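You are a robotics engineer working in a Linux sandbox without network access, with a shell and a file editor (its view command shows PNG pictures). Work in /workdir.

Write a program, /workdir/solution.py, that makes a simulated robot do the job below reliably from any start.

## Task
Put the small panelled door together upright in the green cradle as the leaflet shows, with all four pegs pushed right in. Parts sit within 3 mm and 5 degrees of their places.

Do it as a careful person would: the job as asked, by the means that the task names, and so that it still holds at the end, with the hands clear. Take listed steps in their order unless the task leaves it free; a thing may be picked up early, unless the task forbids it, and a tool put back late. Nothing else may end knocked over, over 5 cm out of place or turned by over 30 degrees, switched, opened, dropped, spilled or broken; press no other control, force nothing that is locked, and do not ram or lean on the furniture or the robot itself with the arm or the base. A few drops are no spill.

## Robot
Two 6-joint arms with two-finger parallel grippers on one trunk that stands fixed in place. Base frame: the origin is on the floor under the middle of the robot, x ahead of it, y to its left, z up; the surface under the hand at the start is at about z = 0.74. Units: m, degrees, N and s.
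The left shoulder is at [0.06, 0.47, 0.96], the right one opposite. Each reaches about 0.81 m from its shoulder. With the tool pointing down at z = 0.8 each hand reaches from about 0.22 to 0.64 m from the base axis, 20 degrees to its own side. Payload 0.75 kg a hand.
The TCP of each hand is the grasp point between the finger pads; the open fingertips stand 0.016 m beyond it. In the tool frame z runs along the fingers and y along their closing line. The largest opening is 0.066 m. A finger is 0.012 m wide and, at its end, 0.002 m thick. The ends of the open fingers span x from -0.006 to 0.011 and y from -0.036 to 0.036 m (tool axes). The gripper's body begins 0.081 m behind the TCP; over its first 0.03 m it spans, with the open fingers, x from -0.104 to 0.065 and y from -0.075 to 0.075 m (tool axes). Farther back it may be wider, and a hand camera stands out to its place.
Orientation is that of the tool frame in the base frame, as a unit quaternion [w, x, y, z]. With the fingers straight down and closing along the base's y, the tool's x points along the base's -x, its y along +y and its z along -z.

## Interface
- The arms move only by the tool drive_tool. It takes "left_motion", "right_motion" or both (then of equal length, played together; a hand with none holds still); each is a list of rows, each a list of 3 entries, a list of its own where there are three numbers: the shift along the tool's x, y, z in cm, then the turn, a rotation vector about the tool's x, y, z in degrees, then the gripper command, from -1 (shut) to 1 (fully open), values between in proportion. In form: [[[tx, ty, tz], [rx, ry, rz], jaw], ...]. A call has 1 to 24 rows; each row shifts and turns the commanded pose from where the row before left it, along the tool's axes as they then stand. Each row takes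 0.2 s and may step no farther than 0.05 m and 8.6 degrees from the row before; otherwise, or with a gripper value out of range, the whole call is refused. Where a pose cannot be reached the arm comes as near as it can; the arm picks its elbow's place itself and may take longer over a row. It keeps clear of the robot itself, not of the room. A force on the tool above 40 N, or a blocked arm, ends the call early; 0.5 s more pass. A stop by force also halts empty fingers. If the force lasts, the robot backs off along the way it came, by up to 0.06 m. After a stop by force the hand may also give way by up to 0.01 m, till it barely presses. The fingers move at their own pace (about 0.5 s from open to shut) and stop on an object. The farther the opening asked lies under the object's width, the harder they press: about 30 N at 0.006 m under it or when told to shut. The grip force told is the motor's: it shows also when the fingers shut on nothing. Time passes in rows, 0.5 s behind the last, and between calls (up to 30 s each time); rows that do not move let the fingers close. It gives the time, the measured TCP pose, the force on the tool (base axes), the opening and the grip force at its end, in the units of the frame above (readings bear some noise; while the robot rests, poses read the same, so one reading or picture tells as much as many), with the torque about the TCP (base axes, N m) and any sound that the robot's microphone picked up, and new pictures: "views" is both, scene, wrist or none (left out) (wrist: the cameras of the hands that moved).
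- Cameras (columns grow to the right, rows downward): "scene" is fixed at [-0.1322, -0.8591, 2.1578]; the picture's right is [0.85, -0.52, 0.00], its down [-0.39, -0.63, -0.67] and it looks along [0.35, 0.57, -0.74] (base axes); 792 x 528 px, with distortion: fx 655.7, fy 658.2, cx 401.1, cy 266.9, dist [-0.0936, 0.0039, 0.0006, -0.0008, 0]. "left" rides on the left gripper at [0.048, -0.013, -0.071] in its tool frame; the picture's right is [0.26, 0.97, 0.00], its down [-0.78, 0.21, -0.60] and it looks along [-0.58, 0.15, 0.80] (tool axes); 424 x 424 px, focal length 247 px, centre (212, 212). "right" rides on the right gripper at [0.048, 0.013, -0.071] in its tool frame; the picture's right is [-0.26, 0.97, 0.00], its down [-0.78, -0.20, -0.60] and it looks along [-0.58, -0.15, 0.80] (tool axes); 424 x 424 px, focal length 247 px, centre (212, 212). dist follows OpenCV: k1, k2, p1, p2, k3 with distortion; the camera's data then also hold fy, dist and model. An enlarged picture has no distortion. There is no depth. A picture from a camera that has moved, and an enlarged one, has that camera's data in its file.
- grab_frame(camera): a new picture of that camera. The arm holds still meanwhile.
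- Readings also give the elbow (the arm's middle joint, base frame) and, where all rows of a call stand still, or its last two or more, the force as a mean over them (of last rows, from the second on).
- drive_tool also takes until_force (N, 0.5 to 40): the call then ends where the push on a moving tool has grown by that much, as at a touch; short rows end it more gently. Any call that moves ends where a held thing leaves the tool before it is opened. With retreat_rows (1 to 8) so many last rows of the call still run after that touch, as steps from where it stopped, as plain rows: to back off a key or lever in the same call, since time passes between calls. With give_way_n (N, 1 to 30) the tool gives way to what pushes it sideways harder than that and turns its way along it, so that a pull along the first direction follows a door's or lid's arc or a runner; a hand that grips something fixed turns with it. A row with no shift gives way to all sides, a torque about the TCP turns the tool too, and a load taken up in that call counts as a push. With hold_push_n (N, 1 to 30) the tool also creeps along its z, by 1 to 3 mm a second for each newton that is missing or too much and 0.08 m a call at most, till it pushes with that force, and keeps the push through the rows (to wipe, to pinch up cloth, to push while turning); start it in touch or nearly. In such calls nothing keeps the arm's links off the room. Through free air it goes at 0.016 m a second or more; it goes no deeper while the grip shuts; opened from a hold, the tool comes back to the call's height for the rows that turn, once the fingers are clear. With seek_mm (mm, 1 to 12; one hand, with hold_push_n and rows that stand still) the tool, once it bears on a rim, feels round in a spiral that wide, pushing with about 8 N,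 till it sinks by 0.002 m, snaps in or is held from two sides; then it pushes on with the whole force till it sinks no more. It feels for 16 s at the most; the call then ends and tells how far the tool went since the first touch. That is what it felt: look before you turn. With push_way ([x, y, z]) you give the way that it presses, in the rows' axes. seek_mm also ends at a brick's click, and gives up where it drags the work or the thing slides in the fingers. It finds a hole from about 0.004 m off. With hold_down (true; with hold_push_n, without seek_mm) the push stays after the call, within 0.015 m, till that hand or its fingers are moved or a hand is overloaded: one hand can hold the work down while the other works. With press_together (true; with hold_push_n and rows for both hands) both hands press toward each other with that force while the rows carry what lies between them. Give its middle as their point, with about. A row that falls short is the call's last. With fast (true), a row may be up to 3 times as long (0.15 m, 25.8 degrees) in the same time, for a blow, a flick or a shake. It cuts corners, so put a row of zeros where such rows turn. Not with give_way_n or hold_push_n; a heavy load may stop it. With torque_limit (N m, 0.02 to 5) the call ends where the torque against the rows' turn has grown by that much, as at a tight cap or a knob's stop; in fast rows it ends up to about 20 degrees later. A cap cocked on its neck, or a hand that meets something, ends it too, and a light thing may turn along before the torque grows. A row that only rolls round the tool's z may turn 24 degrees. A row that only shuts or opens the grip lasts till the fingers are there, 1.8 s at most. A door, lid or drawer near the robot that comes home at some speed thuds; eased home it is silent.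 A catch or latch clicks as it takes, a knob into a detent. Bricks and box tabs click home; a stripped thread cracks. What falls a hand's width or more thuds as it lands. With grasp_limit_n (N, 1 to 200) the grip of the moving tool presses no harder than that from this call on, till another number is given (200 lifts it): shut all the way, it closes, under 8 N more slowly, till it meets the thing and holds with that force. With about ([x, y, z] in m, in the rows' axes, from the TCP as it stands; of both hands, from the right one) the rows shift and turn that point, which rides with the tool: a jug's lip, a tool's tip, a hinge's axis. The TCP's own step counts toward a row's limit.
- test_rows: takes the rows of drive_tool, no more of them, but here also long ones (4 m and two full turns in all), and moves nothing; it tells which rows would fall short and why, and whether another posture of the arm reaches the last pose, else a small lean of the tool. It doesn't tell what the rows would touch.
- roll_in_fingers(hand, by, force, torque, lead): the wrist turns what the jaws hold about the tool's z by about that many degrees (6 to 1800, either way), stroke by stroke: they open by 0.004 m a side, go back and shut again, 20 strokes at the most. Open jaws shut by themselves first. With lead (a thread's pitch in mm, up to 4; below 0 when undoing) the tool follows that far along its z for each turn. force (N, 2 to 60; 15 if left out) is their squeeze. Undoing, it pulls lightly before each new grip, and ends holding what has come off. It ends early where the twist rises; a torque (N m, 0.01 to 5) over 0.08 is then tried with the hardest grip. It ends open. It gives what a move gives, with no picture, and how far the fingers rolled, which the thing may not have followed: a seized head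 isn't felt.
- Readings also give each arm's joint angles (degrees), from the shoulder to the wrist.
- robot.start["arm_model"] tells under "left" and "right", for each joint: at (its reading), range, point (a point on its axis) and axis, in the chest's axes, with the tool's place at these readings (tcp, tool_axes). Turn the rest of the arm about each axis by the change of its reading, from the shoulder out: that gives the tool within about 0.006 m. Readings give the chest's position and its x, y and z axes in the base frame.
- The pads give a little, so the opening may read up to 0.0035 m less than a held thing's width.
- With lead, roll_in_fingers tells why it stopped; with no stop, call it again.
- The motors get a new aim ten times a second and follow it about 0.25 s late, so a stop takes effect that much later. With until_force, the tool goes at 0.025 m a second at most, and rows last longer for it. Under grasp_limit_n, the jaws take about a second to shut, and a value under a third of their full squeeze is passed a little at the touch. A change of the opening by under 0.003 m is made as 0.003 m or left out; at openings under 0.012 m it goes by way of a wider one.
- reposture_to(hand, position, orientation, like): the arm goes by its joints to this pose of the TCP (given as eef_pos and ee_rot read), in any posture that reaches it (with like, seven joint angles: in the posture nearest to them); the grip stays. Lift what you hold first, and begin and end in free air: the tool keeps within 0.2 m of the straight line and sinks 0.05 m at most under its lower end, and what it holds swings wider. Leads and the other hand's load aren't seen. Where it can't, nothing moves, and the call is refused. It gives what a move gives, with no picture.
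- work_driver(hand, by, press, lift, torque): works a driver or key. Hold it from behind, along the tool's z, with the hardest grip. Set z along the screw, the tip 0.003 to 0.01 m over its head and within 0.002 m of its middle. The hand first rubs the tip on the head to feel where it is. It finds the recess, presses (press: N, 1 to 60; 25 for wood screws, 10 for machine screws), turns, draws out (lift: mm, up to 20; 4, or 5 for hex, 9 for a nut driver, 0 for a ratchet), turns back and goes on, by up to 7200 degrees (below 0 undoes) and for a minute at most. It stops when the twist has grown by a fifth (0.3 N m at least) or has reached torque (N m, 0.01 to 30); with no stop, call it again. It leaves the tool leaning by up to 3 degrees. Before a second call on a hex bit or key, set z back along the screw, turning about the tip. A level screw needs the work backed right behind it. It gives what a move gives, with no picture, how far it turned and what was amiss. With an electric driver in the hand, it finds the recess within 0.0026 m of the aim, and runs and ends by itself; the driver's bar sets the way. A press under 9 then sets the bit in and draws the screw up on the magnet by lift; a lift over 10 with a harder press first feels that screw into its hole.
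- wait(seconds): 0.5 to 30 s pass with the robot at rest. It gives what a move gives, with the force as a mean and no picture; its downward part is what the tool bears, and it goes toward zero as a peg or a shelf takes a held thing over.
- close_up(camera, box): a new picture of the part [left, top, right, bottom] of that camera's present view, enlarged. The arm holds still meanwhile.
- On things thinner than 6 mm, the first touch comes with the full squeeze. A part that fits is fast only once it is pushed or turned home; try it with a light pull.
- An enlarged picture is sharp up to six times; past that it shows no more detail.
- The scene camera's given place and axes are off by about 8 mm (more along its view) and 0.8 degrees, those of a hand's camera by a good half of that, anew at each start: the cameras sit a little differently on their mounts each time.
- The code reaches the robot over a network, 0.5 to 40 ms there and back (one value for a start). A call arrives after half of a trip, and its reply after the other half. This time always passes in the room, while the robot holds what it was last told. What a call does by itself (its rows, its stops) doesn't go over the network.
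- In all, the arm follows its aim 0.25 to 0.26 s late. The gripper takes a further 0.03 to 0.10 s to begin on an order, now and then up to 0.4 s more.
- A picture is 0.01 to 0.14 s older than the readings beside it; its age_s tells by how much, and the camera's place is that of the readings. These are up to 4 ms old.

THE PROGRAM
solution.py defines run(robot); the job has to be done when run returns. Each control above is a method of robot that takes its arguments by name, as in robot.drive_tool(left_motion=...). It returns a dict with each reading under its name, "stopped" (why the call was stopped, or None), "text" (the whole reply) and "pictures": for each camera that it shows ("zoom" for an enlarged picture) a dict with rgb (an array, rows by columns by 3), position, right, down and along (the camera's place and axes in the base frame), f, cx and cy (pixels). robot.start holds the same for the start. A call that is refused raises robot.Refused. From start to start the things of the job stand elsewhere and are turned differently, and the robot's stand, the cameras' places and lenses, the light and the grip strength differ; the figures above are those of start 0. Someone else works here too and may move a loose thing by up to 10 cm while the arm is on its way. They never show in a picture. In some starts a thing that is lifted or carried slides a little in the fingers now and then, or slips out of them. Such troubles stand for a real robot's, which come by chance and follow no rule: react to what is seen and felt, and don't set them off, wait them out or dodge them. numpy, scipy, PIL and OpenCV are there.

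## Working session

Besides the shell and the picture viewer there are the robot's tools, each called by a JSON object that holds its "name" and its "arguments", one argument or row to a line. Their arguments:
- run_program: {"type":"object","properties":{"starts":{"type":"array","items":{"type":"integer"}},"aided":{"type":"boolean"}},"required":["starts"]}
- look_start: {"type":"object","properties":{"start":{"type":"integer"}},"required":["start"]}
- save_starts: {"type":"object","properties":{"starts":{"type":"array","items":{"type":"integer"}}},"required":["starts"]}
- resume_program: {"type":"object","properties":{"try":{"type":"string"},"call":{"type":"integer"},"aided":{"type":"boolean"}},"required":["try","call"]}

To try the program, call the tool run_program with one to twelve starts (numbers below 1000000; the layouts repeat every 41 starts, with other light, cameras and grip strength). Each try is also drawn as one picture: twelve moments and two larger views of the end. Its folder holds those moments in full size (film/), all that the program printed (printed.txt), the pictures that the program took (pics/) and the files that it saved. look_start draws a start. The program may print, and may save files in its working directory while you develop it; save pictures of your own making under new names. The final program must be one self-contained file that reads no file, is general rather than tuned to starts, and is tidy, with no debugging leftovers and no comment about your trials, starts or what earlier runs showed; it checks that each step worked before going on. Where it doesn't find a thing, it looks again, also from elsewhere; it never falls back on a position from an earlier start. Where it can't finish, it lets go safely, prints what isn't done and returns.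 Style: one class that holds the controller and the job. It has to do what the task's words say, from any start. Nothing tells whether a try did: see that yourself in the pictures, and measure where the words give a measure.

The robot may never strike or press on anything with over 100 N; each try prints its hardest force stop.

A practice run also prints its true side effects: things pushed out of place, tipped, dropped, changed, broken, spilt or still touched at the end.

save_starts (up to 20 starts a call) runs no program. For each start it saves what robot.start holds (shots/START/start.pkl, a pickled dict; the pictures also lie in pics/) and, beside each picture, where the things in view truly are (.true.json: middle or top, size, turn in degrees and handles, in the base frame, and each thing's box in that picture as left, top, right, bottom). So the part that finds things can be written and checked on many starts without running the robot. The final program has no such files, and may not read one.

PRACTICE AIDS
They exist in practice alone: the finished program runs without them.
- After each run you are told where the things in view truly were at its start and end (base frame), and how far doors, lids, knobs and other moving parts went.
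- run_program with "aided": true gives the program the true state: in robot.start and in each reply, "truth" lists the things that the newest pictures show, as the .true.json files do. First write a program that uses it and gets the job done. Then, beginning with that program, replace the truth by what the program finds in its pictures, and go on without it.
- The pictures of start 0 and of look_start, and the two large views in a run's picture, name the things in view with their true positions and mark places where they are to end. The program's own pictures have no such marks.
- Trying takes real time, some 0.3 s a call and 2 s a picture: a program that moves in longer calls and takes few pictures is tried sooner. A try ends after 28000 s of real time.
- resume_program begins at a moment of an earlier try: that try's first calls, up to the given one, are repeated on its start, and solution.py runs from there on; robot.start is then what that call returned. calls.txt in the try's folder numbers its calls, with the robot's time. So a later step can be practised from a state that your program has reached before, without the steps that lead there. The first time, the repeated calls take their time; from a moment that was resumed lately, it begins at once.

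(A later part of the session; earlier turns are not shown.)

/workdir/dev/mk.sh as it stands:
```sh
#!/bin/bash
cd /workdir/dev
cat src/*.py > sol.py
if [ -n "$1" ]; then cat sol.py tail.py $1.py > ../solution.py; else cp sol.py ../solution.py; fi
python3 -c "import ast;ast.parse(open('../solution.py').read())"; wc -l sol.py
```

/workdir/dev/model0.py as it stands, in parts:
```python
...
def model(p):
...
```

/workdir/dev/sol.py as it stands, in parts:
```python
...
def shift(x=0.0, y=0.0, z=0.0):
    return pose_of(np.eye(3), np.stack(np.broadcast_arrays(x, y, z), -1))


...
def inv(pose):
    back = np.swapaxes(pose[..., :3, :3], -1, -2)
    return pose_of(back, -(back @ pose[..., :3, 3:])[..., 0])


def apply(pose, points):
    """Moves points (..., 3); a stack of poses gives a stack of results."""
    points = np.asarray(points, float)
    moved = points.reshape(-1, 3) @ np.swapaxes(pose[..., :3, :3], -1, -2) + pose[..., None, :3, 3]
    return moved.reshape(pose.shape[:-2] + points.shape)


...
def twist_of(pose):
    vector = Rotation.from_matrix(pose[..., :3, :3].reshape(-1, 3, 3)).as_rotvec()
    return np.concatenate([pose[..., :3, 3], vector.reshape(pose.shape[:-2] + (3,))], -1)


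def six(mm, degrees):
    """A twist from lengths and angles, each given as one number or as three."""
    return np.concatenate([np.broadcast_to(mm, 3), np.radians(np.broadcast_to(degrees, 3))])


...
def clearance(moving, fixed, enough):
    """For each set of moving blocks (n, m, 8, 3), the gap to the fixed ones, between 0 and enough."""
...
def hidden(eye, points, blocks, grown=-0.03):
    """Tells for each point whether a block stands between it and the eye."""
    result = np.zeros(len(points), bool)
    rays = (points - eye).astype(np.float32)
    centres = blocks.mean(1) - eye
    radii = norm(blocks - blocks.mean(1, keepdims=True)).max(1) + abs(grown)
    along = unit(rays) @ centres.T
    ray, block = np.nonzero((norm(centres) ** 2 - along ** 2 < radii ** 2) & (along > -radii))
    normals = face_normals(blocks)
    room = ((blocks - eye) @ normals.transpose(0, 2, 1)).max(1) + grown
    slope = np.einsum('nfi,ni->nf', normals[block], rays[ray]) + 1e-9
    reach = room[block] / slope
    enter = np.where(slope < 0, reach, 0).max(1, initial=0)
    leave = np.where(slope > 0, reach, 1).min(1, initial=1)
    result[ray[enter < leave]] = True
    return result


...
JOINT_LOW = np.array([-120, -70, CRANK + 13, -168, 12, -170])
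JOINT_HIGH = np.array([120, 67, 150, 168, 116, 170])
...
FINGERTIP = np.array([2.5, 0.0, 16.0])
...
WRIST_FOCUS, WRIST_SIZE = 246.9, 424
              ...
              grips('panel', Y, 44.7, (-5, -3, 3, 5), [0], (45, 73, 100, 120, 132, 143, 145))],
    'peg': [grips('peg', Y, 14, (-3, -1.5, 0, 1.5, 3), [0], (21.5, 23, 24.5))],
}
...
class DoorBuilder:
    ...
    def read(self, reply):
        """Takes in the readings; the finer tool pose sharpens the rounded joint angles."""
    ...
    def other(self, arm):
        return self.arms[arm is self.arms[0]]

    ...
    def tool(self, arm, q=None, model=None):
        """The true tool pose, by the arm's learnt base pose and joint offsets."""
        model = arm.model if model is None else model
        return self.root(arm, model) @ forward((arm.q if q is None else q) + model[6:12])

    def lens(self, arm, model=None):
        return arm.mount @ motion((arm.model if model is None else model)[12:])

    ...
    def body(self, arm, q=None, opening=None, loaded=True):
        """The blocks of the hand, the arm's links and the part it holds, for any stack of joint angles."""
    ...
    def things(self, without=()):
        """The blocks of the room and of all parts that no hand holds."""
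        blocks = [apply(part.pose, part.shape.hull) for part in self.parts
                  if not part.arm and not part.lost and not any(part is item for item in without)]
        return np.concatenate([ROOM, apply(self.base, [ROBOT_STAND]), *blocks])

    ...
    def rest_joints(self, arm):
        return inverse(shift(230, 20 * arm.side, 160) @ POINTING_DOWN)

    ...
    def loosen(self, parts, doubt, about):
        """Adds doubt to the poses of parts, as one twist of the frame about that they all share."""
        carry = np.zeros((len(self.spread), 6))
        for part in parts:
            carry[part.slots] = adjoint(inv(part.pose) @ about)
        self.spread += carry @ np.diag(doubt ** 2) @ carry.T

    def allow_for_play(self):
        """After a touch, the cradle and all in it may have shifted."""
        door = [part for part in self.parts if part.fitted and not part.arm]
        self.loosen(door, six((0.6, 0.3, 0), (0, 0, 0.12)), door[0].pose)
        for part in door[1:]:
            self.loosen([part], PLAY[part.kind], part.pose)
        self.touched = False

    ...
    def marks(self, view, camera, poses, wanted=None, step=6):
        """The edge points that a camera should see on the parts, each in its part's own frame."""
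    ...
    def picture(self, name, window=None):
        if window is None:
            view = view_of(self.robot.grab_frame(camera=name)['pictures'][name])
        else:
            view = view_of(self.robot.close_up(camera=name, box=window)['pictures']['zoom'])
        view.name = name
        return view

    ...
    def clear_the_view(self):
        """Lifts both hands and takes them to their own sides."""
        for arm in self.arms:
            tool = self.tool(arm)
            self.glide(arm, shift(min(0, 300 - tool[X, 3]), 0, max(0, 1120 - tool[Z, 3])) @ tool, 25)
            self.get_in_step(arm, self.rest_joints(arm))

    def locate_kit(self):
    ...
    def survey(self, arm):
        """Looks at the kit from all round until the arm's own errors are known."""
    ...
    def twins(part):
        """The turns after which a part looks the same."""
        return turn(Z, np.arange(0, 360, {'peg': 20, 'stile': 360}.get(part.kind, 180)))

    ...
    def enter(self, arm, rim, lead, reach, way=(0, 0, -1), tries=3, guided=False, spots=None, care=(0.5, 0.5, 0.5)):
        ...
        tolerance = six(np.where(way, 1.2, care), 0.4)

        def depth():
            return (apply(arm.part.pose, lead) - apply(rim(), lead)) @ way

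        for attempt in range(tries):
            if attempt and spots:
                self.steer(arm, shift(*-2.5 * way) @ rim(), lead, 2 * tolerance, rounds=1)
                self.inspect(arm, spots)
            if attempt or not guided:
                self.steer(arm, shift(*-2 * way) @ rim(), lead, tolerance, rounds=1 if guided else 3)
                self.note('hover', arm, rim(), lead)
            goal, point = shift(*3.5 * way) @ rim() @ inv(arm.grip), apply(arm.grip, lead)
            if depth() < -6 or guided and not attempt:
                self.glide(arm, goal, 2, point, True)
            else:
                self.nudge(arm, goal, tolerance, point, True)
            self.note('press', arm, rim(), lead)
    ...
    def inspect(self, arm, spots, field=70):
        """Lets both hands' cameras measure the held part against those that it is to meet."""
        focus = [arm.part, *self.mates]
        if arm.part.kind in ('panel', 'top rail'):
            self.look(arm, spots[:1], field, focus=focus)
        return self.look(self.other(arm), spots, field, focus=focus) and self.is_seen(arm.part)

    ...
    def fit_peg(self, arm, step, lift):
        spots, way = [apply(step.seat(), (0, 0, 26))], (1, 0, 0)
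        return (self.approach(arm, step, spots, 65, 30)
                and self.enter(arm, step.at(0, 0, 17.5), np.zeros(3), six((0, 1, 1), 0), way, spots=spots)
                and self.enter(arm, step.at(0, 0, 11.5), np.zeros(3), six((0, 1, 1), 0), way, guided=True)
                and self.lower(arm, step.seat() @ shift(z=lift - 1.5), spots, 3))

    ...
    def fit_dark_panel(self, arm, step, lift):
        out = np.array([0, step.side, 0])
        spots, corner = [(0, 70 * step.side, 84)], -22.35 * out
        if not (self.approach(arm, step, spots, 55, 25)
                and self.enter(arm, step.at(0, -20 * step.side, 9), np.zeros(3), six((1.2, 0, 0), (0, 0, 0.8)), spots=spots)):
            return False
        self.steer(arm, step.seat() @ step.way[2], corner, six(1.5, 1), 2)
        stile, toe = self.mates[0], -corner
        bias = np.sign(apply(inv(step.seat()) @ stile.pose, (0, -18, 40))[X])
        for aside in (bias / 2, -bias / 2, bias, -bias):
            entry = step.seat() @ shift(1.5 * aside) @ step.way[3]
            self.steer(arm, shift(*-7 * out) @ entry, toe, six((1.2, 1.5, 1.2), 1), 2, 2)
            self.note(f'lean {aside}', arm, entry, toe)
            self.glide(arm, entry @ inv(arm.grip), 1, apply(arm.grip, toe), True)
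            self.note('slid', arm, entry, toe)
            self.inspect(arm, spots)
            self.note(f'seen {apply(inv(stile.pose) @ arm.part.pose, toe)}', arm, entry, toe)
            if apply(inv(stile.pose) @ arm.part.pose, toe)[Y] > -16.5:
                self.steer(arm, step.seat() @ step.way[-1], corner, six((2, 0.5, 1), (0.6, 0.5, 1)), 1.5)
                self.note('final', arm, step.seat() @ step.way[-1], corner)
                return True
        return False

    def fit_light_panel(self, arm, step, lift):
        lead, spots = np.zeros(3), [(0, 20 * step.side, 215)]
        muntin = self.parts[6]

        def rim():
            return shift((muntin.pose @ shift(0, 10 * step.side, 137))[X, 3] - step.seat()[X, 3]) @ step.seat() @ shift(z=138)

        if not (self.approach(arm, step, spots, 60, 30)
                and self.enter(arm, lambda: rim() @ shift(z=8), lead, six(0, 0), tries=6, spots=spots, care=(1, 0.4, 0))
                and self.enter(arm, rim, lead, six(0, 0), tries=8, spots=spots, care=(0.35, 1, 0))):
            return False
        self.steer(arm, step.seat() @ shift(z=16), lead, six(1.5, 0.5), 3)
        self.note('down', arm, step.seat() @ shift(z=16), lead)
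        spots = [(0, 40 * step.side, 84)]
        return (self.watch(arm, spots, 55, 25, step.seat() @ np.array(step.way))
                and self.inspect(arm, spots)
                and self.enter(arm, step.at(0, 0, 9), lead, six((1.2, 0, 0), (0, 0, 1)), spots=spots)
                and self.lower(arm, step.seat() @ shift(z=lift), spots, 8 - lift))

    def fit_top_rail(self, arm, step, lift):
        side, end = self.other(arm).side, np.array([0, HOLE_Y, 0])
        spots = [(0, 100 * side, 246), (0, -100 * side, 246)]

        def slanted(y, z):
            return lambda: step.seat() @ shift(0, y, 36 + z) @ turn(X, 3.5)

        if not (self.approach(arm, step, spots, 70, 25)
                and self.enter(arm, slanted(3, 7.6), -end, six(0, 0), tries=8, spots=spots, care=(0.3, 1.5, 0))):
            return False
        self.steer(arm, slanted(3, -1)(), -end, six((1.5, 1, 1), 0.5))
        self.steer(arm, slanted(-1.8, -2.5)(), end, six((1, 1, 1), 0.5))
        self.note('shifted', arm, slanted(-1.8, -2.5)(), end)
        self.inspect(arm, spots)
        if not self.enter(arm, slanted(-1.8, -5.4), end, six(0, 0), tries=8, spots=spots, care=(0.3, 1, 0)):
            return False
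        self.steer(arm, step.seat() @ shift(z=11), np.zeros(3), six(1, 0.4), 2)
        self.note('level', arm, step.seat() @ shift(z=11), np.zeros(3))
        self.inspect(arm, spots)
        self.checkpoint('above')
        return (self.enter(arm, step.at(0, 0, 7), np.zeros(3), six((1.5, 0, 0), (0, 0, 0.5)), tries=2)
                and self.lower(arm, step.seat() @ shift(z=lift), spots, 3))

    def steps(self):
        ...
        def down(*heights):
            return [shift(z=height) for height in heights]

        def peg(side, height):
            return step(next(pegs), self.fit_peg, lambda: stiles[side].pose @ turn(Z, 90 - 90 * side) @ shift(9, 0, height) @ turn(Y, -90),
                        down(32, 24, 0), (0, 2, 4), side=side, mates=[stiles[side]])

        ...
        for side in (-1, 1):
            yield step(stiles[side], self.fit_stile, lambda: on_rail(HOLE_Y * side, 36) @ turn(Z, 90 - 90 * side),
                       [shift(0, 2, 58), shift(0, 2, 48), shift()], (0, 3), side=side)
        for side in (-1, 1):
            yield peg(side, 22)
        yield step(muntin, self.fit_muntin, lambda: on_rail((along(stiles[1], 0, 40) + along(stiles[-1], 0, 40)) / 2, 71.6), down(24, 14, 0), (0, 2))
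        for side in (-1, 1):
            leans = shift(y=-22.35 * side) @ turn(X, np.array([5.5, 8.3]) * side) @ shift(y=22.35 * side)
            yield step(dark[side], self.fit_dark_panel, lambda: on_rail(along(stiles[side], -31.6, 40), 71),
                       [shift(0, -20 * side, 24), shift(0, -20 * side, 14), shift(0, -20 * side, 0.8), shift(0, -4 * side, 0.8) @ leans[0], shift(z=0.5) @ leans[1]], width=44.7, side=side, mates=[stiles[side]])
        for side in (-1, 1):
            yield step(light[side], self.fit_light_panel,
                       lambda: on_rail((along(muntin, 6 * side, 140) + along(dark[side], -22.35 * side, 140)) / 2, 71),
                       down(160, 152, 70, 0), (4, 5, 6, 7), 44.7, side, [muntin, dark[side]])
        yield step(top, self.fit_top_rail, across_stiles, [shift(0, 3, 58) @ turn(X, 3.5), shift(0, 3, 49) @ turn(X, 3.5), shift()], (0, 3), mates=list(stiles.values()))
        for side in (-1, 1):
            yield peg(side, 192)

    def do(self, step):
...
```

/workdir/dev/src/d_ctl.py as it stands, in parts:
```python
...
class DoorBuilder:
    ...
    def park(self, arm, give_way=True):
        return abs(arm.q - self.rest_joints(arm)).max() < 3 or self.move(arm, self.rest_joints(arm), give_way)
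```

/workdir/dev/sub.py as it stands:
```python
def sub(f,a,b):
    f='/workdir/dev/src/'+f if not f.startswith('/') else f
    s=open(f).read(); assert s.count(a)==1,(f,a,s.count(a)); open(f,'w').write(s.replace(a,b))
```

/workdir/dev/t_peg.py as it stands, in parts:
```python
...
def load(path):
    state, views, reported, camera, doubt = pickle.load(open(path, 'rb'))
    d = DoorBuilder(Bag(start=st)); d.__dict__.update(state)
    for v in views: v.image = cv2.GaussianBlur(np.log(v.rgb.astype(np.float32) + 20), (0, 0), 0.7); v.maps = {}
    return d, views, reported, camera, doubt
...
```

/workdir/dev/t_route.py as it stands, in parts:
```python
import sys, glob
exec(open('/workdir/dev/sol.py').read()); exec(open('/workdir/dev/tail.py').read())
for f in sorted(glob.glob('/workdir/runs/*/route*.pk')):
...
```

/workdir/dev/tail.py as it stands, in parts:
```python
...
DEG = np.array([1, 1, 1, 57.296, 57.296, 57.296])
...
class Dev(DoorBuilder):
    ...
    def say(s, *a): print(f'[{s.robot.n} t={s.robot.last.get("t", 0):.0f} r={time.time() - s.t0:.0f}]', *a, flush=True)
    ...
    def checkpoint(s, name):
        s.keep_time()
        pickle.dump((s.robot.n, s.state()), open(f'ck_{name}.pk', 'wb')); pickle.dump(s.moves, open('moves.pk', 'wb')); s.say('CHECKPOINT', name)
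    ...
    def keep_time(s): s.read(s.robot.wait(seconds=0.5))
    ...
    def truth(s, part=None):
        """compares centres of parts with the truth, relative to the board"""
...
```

```bash
cd /workdir/dev; python3 - <<'E'
from sub import sub
sub('b_kit.py',"(-3, -1.5, 0, 1.5, 3), [0], (21.5, 23, 24.5))","(-2, 0, 2), [0], (22.5, 24.5))")
sub('g_plan.py',"{'peg': 20, 'stile': 360}","{'peg': 22.5, 'stile': 360}")
sub('i_job.py',"down(32, 24, 0), (0, 2, 4), side=side","down(32, 24, 0), side=side")
sub('i_job.py',"-31.6, 40), 71)","-31.6, 40), 71.5)")
sub('i_job.py',"140)) / 2, 71)","140)) / 2, 71.5)")
sub('i_job.py',"step.at(0, -20 * step.side, 9)","step.at(0, -20 * step.side, 8.5)")
sub('i_job.py',"shift(z=138)","shift(z=137.5)")
sub('i_job.py',"step.at(0, 0, 9), lead, six((1.2, 0, 0), (0, 0, 1))","step.at(0, 0, 8.5), lead, six((1.2, 0, 0), (0, 0, 1))")
sub('i_job.py',"shift(0, -20 * side, 0.8), shift(0, -4 * side, 0.8) @ leans[0], shift(z=0.5) @ leans[1]]","shift(0, -20 * side, 0.4), shift(0, -4 * side, 0.4) @ leans[0], shift(z=0.2) @ leans[1]]")
sub('i_job.py',"        self.inspect(arm, spots)\n        return (inv(pose)","        if spots:\n            self.inspect(arm, spots)\n        return (inv(pose)")
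sub('i_job.py',"shift(z=lift - 1.5), spots, 3)","shift(z=-1.5), None, 3)")
sub('i_job.py',"        self.checkpoint('above')\n","")
sub('e_see.py',"        for part in door[1:]:\n","        self.loosen(door[1:], six(0, (0, 0.3, 0)), door[0].pose @ shift(z=45))\n        for part in door[1:]:\n")
sub('/workdir/dev/tail.py',"            return r\n        return call","""            elif name in ('drive_tool', 'reposture_to', 'wait'):
                extra = [l for l in r['text'].split('\\n') if l.strip() and not l.startswith(('left_', 'right_', 'chest', 't:'))]
                if extra: print('  ..', s.n, name, extra)
            return r
        return call""")
E
cat > t_mock.py <<'E'
import sys
exec(open('/workdir/dev/sol.py').read()); exec(open('/workdir/dev/tail.py').read())
st = pickle.load(open('/workdir/shots/0/start.pkl', 'rb'))
class Mock(DoorBuilder):
    verbose = 0
    def __init__(s, cx, cy, seed):
        super().__init__(Bag(start=st)); s.base = inv(shift(cx, cy, 759)); s.t = 0; s.random = np.random.default_rng(seed); s.pics = 0; s.calls = 0
        for a in s.arms:
            a.slack = a.slack * 0; a.model[6:12] = s.random.normal(0, 2, 6); a.q = a.aim = s.rest_joints(a); a.in_step = True; a.sightings = [0] * 7
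    def learn_slack(s, *a): pass
    def send(s, arm, aims, **o):
        aims = np.array(aims); s.t += 0.5 + 0.2 * len(aims); s.calls += 1
        fixed = np.concatenate([s.things(), s.body(s.other(arm))])
        g = clearance(s.body(arm, aims, loaded=False)[:, 2:], fixed, 3).min()
        if g < 1: print('      TOUCH', arm.name, round(g, 1), sys._getframe(2).f_code.co_name, sys._getframe(3).f_code.co_name, sys._getframe(4).f_code.co_name)
        room = np.minimum(aims - JOINT_LOW, JOINT_HIGH - aims).min(0)
        if room.min() < -0.5: print('      LIMIT', arm.name, room, sys._getframe(2).f_code.co_name, sys._getframe(3).f_code.co_name, sys._getframe(4).f_code.co_name)
        arm.aim = arm.q = aims[-1]
        arm.opening = arm.jaw or s.width - 0.7
        if arm.part: arm.part.pose = s.tool(arm) @ arm.grip
        return True
    def take(s, arm, part, grip, width):
        s.width = width; return super().take(arm, part, grip, width)
    def look(s, arm, spots=(), field=70, wide=True, focus=()):
        s.pics += 1 + len(spots)
        view = Bag(f=WRIST_FOCUS, centre=np.array([212., 212]), size=np.array([424, 424]), name=arm.name)
        m = s.marks(view, s.tool(arm) @ s.lens(arm), np.array([p.pose for p in s.parts])); n = np.bincount(m.owner, minlength=15)
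        for p in s.parts: p.support = 1.0 if n[p.number] >= (3 if len(spots) else 10) else None
        if focus and focus[0].support is None: print('      UNSEEN', arm.name, focus[0].kind, n[focus[0].number], sys._getframe(1).f_code.co_name)
        return True
    def viewpoint(s, *a, **k):
        q = super().viewpoint(*a, **k)
        if q is None: print('      NO VIEWPOINT', a[0].name, a[1:4])
        return q
    def move(s, arm, *a, **k):
        t = time.time(); ok = super().move(arm, *a, **k)
        if not ok or time.time() - t > 5: print('      MOVE', ok, arm.name, f'{time.time() - t:.1f}s', sys._getframe(1).f_code.co_name)
        return ok
    def plan(s, part, step):
        t = time.time(); p = super().plan(part, step)
        s.info = 'NO PLAN' if p is None else f'cost {p.cost:.1f} lift {p.lift} dt={time.time() - t:.1f} ' + ' '.join(f'{a.name} {w} {apply(step.seat() @ p.twin @ g, FINGERTIP).round()} {(p.twin @ g)[:3, 2]}' for a, g, w in p.holds)
        return p
if __name__ == '__main__':
    for arg in sys.argv[1:]:
        cx, cy, seed = map(int, arg.split(','))
        d = Mock(cx, cy, seed); print('LAYOUT', arg)
        for k, step in enumerate(d.steps()):
            t, t0 = time.time(), d.t; ok = d.do(step)
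            print(f'  {k} {step.part.kind} {"ok" if ok else "FAILED"} sim {d.t - t0:.0f} cpu {time.time() - t:.0f}', d.info, flush=True)
            if not ok:
                for a in d.arms: a.part = None; a.q = a.aim = d.rest_joints(a)
                step.part.arm = None; step.part.pose = step.seat(); step.part.fitted = True
        print('  total', d.t, d.calls, d.pics)
E
./mk.sh; export OMP_NUM_THREADS=1 OPENBLAS_NUM_THREADS=1; (python3 t_mock.py 520,20,1 520,120,1 470,70,1 > m1.txt 2>&1 &  python3 t_mock.py 570,70,1 470,20,1 520,70,1 > m2.txt 2>&1; wait); cat m1.txt m2.txt
```

```text
1469 sol.py
LAYOUT 520,20,1
  0 bottom rail ok sim 47 cpu 2 cost 4.9 lift 6.0 dt=0.9 left 20 [ 0. 15. 75.] [ 0.   -0.5  -0.87]
  1 stile ok sim 101 cpu 3 cost 7.8 lift 0.0 dt=1.7 left 35.8 [   8. -107.  191.] [ 0.38  0.   -0.92] right 35.8 [   8. -107.   91.] [-0.92  0.   -0.38]
  2 stile ok sim 59 cpu 1 cost 3.5 lift 0.0 dt=0.4 left 20.0 [  0. 107. 111.] [ 0.   -0.71 -0.71]
  3 peg ok sim 66 cpu 3 cost 4.3 lift 0.0 dt=1.3 left 14 [ -16. -107.   58.] [-0.56 -0.23 -0.79]
  4 peg ok sim 64 cpu 3 cost 3.5 lift 0.0 dt=1.3 left 14 [-16. 108.  56.] [-0.56  0.23 -0.79]
  5 muntin ok sim 62 cpu 2 cost 3.6 lift 0.0 dt=0.6 left 30 [  8.   0. 117.] [ 0.79  0.   -0.61]
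  6 panel ok sim 73 cpu 2 cost 6.3 lift 0.0 dt=0.5 right 44.7 [  3. -75. 214.] [ 0.97  0.   -0.26]
  7 panel ok sim 110 cpu 9 cost 11.9 lift 0.0 dt=2.2 right 6.5 [  0.  65. 136.] [ 0.    0.97 -0.26] left 44.7 [  3.  75. 214.] [ 0.97  0.   -0.26]
  8 panel ok sim 89 cpu 3 cost 8.9 lift 7.0 dt=1.1 right 44.7 [  3. -30. 216.] [ 0.92  0.   -0.38]
  9 panel ok sim 109 cpu 6 cost 13.5 lift 7.0 dt=3.9 right 44.7 [ -3.  30. 144.] [-0.92  0.   -0.38] left 44.7 [  5.  30. 216.] [ 0.87 -0.   -0.5 ]
  10 top rail ok sim 66 cpu 2 cost 2.9 lift 0.0 dt=0.4 left 20 [  0.   0. 237.] [ 0.   -0.79 -0.61]
  11 peg ok sim 58 cpu 3 cost 3.0 lift 0.0 dt=2.2 left 14 [ -16. -107.  228.] [-0.1  -0.24 -0.97]
  12 peg ok sim 53 cpu 3 cost 2.5 lift 0.0 dt=2.0 left 14 [-16. 107. 228.] [ 0.  0. -1.]
  total 958.299999999999 317 192
LAYOUT 520,120,1
  0 bottom rail ok sim 47 cpu 2 cost 3.9 lift 4.0 dt=1.3 left 20 [ 0.  0. 75.] [ 0.   -0.13 -0.99]
  1 stile ok sim 102 cpu 3 cost 8.0 lift 0.0 dt=1.6 left 35.8 [   8. -107.  191.] [ 0.38  0.   -0.92] right 35.8 [   8. -107.   91.] [-0.87  0.   -0.5 ]
  2 stile ok sim 62 cpu 2 cost 3.5 lift 0.0 dt=0.4 left 20.0 [  0. 107. 111.] [ 0.   -0.71 -0.71]
  3 peg ok sim 65 cpu 3 cost 3.5 lift 0.0 dt=1.7 left 14 [ -16. -107.   56.] [-0.5   0.   -0.87]
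  4 peg ok sim 60 cpu 3 cost 3.5 lift 0.0 dt=1.6 left 14 [-16. 108.  56.] [-0.56  0.23 -0.79]
  5 muntin ok sim 59 cpu 2 cost 3.3 lift 0.0 dt=0.5 left 30 [ -8.   0. 157.] [ 0.26  0.   -0.97]
  6 panel ok sim 65 cpu 4 cost 8.7 lift 0.0 dt=2.3 right 44.7 [  3. -75. 216.] [1. 0. 0.]
  7 panel ok sim 106 cpu 5 cost 12.0 lift 0.0 dt=2.1 right 6.5 [  0.  65. 116.] [ 0.    0.97 -0.26] left 44.7 [  3.  75. 214.] [ 0.97  0.   -0.26]
  8 panel ok sim 108 cpu 7 cost 13.2 lift 7.0 dt=4.1 right 44.7 [ -5. -30. 144.] [-0.92  0.   -0.38] left 44.7 [  3. -30. 216.] [ 0.79 -0.   -0.61]
  9 panel ok sim 106 cpu 5 cost 13.0 lift 7.0 dt=3.6 right 44.7 [ -5.  30. 144.] [-0.92  0.   -0.38] left 44.7 [  3.  30. 216.] [ 0.61 -0.   -0.79]
  10 top rail ok sim 73 cpu 2 cost 2.3 lift 0.0 dt=0.4 left 20 [  0.   0. 219.] [-0.   -0.5  -0.87]
  11 peg ok sim 60 cpu 3 cost 2.6 lift 0.0 dt=2.3 left 14 [ -16. -107.  228.] [ 0.  0. -1.]
  12 peg ok sim 56 cpu 3 cost 2.7 lift 0.0 dt=1.8 left 14 [-16. 107. 228.] [ 0.  0. -1.]
  total 969.8999999999997 325 193
LAYOUT 470,70,1
  0 bottom rail ok sim 47 cpu 2 cost 3.8 lift 4.0 dt=0.7 left 20 [ 0.  0. 75.] [ 0.   -0.13 -0.99]
  1 stile ok sim 105 cpu 3 cost 7.8 lift 0.0 dt=1.5 left 35.8 [   8. -107.  191.] [ 0.26  0.   -0.97] right 35.8 [   8. -107.   91.] [-0.92  0.   -0.38]
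  2 stile ok sim 62 cpu 1 cost 3.6 lift 0.0 dt=0.4 left 20.0 [  0. 115. 131.] [ 0.   -0.79 -0.61]
  3 peg ok sim 71 cpu 3 cost 3.5 lift 0.0 dt=1.7 left 14 [ -16. -107.   56.] [-0.5   0.   -0.87]
  4 peg ok sim 62 cpu 4 cost 3.5 lift 0.0 dt=1.9 left 14 [-16. 108.  56.] [-0.56  0.23 -0.79]
  5 muntin ok sim 59 cpu 2 cost 3.4 lift 0.0 dt=0.5 left 30 [ -8.   0. 157.] [ 0.26  0.   -0.97]
  6 panel ok sim 64 cpu 2 cost 6.2 lift 0.0 dt=0.6 right 44.7 [  3. -75. 214.] [ 0.97  0.   -0.26]
  7 panel ok sim 109 cpu 5 cost 11.8 lift 0.0 dt=2.7 right 6.5 [  0.  65. 136.] [ 0.    0.97 -0.26] left 44.7 [  3.  75. 214.] [ 0.97  0.   -0.26]
  8 panel ok sim 119 cpu 9 cost 13.4 lift 7.0 dt=5.5 right 6.5 [  0. -40. 136.] [ 0.    0.97 -0.26] left 44.7 [  3. -30. 216.] [ 0.79  0.   -0.61]
  9 panel ok sim 126 cpu 6 cost 13.0 lift 7.0 dt=4.1 right 44.7 [ -5.  30. 144.] [-0.92  0.   -0.38] left 44.7 [  3.  30. 216.] [ 0.61 -0.   -0.79]
  10 top rail ok sim 71 cpu 2 cost 2.3 lift 0.0 dt=0.5 left 20 [  0.   0. 219.] [-0.   -0.38 -0.92]
  11 peg ok sim 62 cpu 3 cost 2.6 lift 0.0 dt=2.0 left 14 [ -16. -107.  228.] [-0. -0. -1.]
  12 peg ok sim 54 cpu 3 cost 2.6 lift 0.0 dt=1.9 left 14 [-16. 107. 228.] [-0. -0. -1.]
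  total 1012.1999999999996 336 193
LAYOUT 570,70,1
  0 bottom rail ok sim 45 cpu 2 cost 5.3 lift 6.0 dt=0.7 left 20 [ 0. 15. 75.] [ 0.   -0.61 -0.79]
  1 stile ok sim 98 cpu 3 cost 7.9 lift 0.0 dt=1.5 left 35.8 [  -8. -107.  191.] [ 0.5   0.   -0.87] right 35.8 [   8. -107.   91.] [-0.87  0.   -0.5 ]
  2 stile ok sim 59 cpu 1 cost 3.5 lift 0.0 dt=0.4 left 20.0 [  0. 107. 111.] [ 0.   -0.71 -0.71]
  3 peg ok sim 61 cpu 3 cost 3.8 lift 0.0 dt=1.3 left 14 [ -16. -108.   56.] [-0.56 -0.23 -0.79]
  4 peg ok sim 58 cpu 3 cost 3.5 lift 0.0 dt=1.3 left 14 [-16. 108.  56.] [-0.56  0.23 -0.79]
  5 muntin ok sim 66 cpu 2 cost 3.7 lift 0.0 dt=0.3 left 30 [ -8.   0. 117.] [ 0.61  0.   -0.79]
  6 panel ok sim 79 cpu 2 cost 6.8 lift 0.0 dt=0.4 right 44.7 [  3. -75. 214.] [ 0.99  0.   -0.13]
  7 panel ok sim 97 cpu 3 cost 12.9 lift 0.0 dt=1.7 right 6.5 [  0.  65. 116.] [ 0.    0.92 -0.38] left 44.7 [  3.  75. 214.] [ 0.97  0.   -0.26]
  8 panel ok sim 112 cpu 4 cost 14.0 lift 7.0 dt=2.5 right 44.7 [ -5. -30. 144.] [-0.92  0.   -0.38] left 44.7 [  3. -30. 216.] [ 0.92 -0.   -0.38]
  9 panel ok sim 118 cpu 5 cost 13.4 lift 7.0 dt=2.7 right 44.7 [ -3.  30. 144.] [-0.92  0.   -0.38] left 44.7 [  5.  30. 216.] [ 0.87 -0.   -0.5 ]
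  10 top rail ok sim 70 cpu 2 cost 4.1 lift 0.0 dt=0.4 left 20 [  0.  30. 237.] [ 0.   -0.79 -0.61]
  11 peg ok sim 59 cpu 3 cost 2.7 lift 0.0 dt=2.4 left 14 [ -16. -107.  228.] [-0.05 -0.12 -0.99]
  12 peg ok sim 54 cpu 3 cost 2.6 lift 0.0 dt=1.8 left 14 [-16. 107. 228.] [ 0.  0. -1.]
  total 975.7999999999996 326 193
LAYOUT 470,20,1
  0 bottom rail ok sim 49 cpu 2 cost 4.3 lift 4.0 dt=0.9 left 20 [ 0. 15. 75.] [ 0.   -0.26 -0.97]
  1 stile ok sim 105 cpu 3 cost 7.8 lift 0.0 dt=1.6 left 35.8 [   8. -107.  191.] [ 0.26  0.   -0.97] right 35.8 [   8. -107.   91.] [-0.92  0.   -0.38]
  2 stile ok sim 59 cpu 1 cost 3.5 lift 0.0 dt=0.4 left 20.0 [  0. 107. 111.] [ 0.   -0.71 -0.71]
  3 peg ok sim 67 cpu 3 cost 3.8 lift 0.0 dt=1.5 left 14 [ -15. -107.   58.] [-0.46 -0.19 -0.87]
  4 peg ok sim 59 cpu 3 cost 3.5 lift 0.0 dt=1.4 left 14 [-16. 108.  56.] [-0.56  0.23 -0.79]
  5 muntin ok sim 64 cpu 2 cost 3.5 lift 0.0 dt=0.6 left 30 [  8.   0. 117.] [ 0.79  0.   -0.61]
  6 panel ok sim 74 cpu 2 cost 6.3 lift 0.0 dt=0.6 right 44.7 [  3. -75. 214.] [ 0.97  0.   -0.26]
  7 panel ok sim 72 cpu 4 cost 9.3 lift 0.0 dt=2.6 right 44.7 [  3.  75. 216.] [ 0.92  0.   -0.38]
  8 panel ok sim 74 cpu 3 cost 8.8 lift 7.0 dt=1.6 right 44.7 [  5. -30. 216.] [ 0.87  0.   -0.5 ]
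  9 panel ok sim 111 cpu 6 cost 13.4 lift 7.0 dt=4.7 right 44.7 [ -5.  30. 144.] [-0.92  0.   -0.38] left 44.7 [  3.  30. 216.] [ 0.79 -0.   -0.61]
  10 top rail ok sim 66 cpu 2 cost 2.7 lift 0.0 dt=0.5 left 20 [  0.   0. 228.] [ 0.   -0.71 -0.71]
  11 peg ok sim 55 cpu 4 cost 2.8 lift 0.0 dt=2.8 left 14 [ -16. -107.  228.] [-0.05 -0.12 -0.99]
  12 peg ok sim 54 cpu 3 cost 2.6 lift 0.0 dt=2.0 left 14 [-16. 107. 228.] [ 0.  0. -1.]
  total 909.0000000000001 308 191
LAYOUT 520,70,1
  0 bottom rail ok sim 45 cpu 2 cost 4.4 lift 6.0 dt=1.1 left 20 [ 0.  0. 75.] [ 0.   -0.38 -0.92]
  1 stile ok sim 106 cpu 3 cost 7.9 lift 0.0 dt=1.7 left 35.8 [   8. -107.  191.] [ 0.38  0.   -0.92] right 35.8 [   8. -107.   91.] [-0.92  0.   -0.38]
  2 stile ok sim 58 cpu 1 cost 3.5 lift 0.0 dt=0.4 left 20.0 [  0. 107. 111.] [ 0.   -0.71 -0.71]
  3 peg ok sim 65 cpu 3 cost 3.7 lift 0.0 dt=1.3 left 14 [ -16. -107.   58.] [-0.46 -0.19 -0.87]
  4 peg ok sim 54 cpu 3 cost 3.5 lift 0.0 dt=1.5 left 14 [-16. 108.  56.] [-0.56  0.23 -0.79]
  5 muntin ok sim 51 cpu 2 cost 3.6 lift 0.0 dt=0.5 left 30 [ -8.   0. 157.] [ 0.38  0.   -0.92]
  6 panel ok sim 66 cpu 2 cost 6.3 lift 0.0 dt=0.5 right 44.7 [  3. -75. 214.] [ 0.97  0.   -0.26]
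  7 panel ok sim 107 cpu 5 cost 11.9 lift 0.0 dt=2.2 right 6.5 [  0.  65. 116.] [ 0.    0.97 -0.26] left 44.7 [  3.  75. 214.] [ 0.97  0.   -0.26]
  8 panel ok sim 113 cpu 5 cost 13.6 lift 7.0 dt=3.3 right 6.5 [  0. -40. 156.] [ 0.    0.99 -0.13] left 44.7 [  3. -30. 216.] [ 0.92  0.   -0.38]
  9 panel ok sim 124 cpu 5 cost 13.2 lift 7.0 dt=3.4 right 44.7 [ -5.  30. 144.] [-0.92  0.   -0.38] left 44.7 [  3.  30. 216.] [ 0.79 -0.   -0.61]
  10 top rail ok sim 61 cpu 2 cost 2.6 lift 0.0 dt=0.4 left 20 [  0.   0. 228.] [ 0.   -0.71 -0.71]
  11 peg ok sim 63 cpu 4 cost 2.6 lift 0.0 dt=2.7 left 14 [ -16. -105.  229.] [-0. -0. -1.]
  12 peg ok sim 57 cpu 3 cost 2.6 lift 0.0 dt=1.6 left 14 [-16. 107. 228.] [-0. -0. -1.]
  total 971.5000000000003 327 193
```

```bash
cd /workdir/dev; cat > x7.py <<'E'

def run(robot):
    d = Dev(robot)
    d.clear_the_view()
    d.say('kit', d.locate_kit(), twist_of(inv(d.base)) * DEG)
    for arm in d.arms:
        d.say('survey', d.survey(arm), arm.model * np.r_[DEG, np.ones(6), DEG])
    d.say(d.truth())
    d.checkpoint('survey')
    for k, step in enumerate(d.steps()):
        ok = d.do(step); d.say('STEP', k, ok, d.truth(step.part))
        d.checkpoint(f'{k}' if ok else 'fail')
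        if not ok: break
    else:
        for arm in d.arms: d.park(arm)
    d.picture('scene')
    d.keep_time()
E
./mk.sh x7
```

```text
1469 sol.py
```

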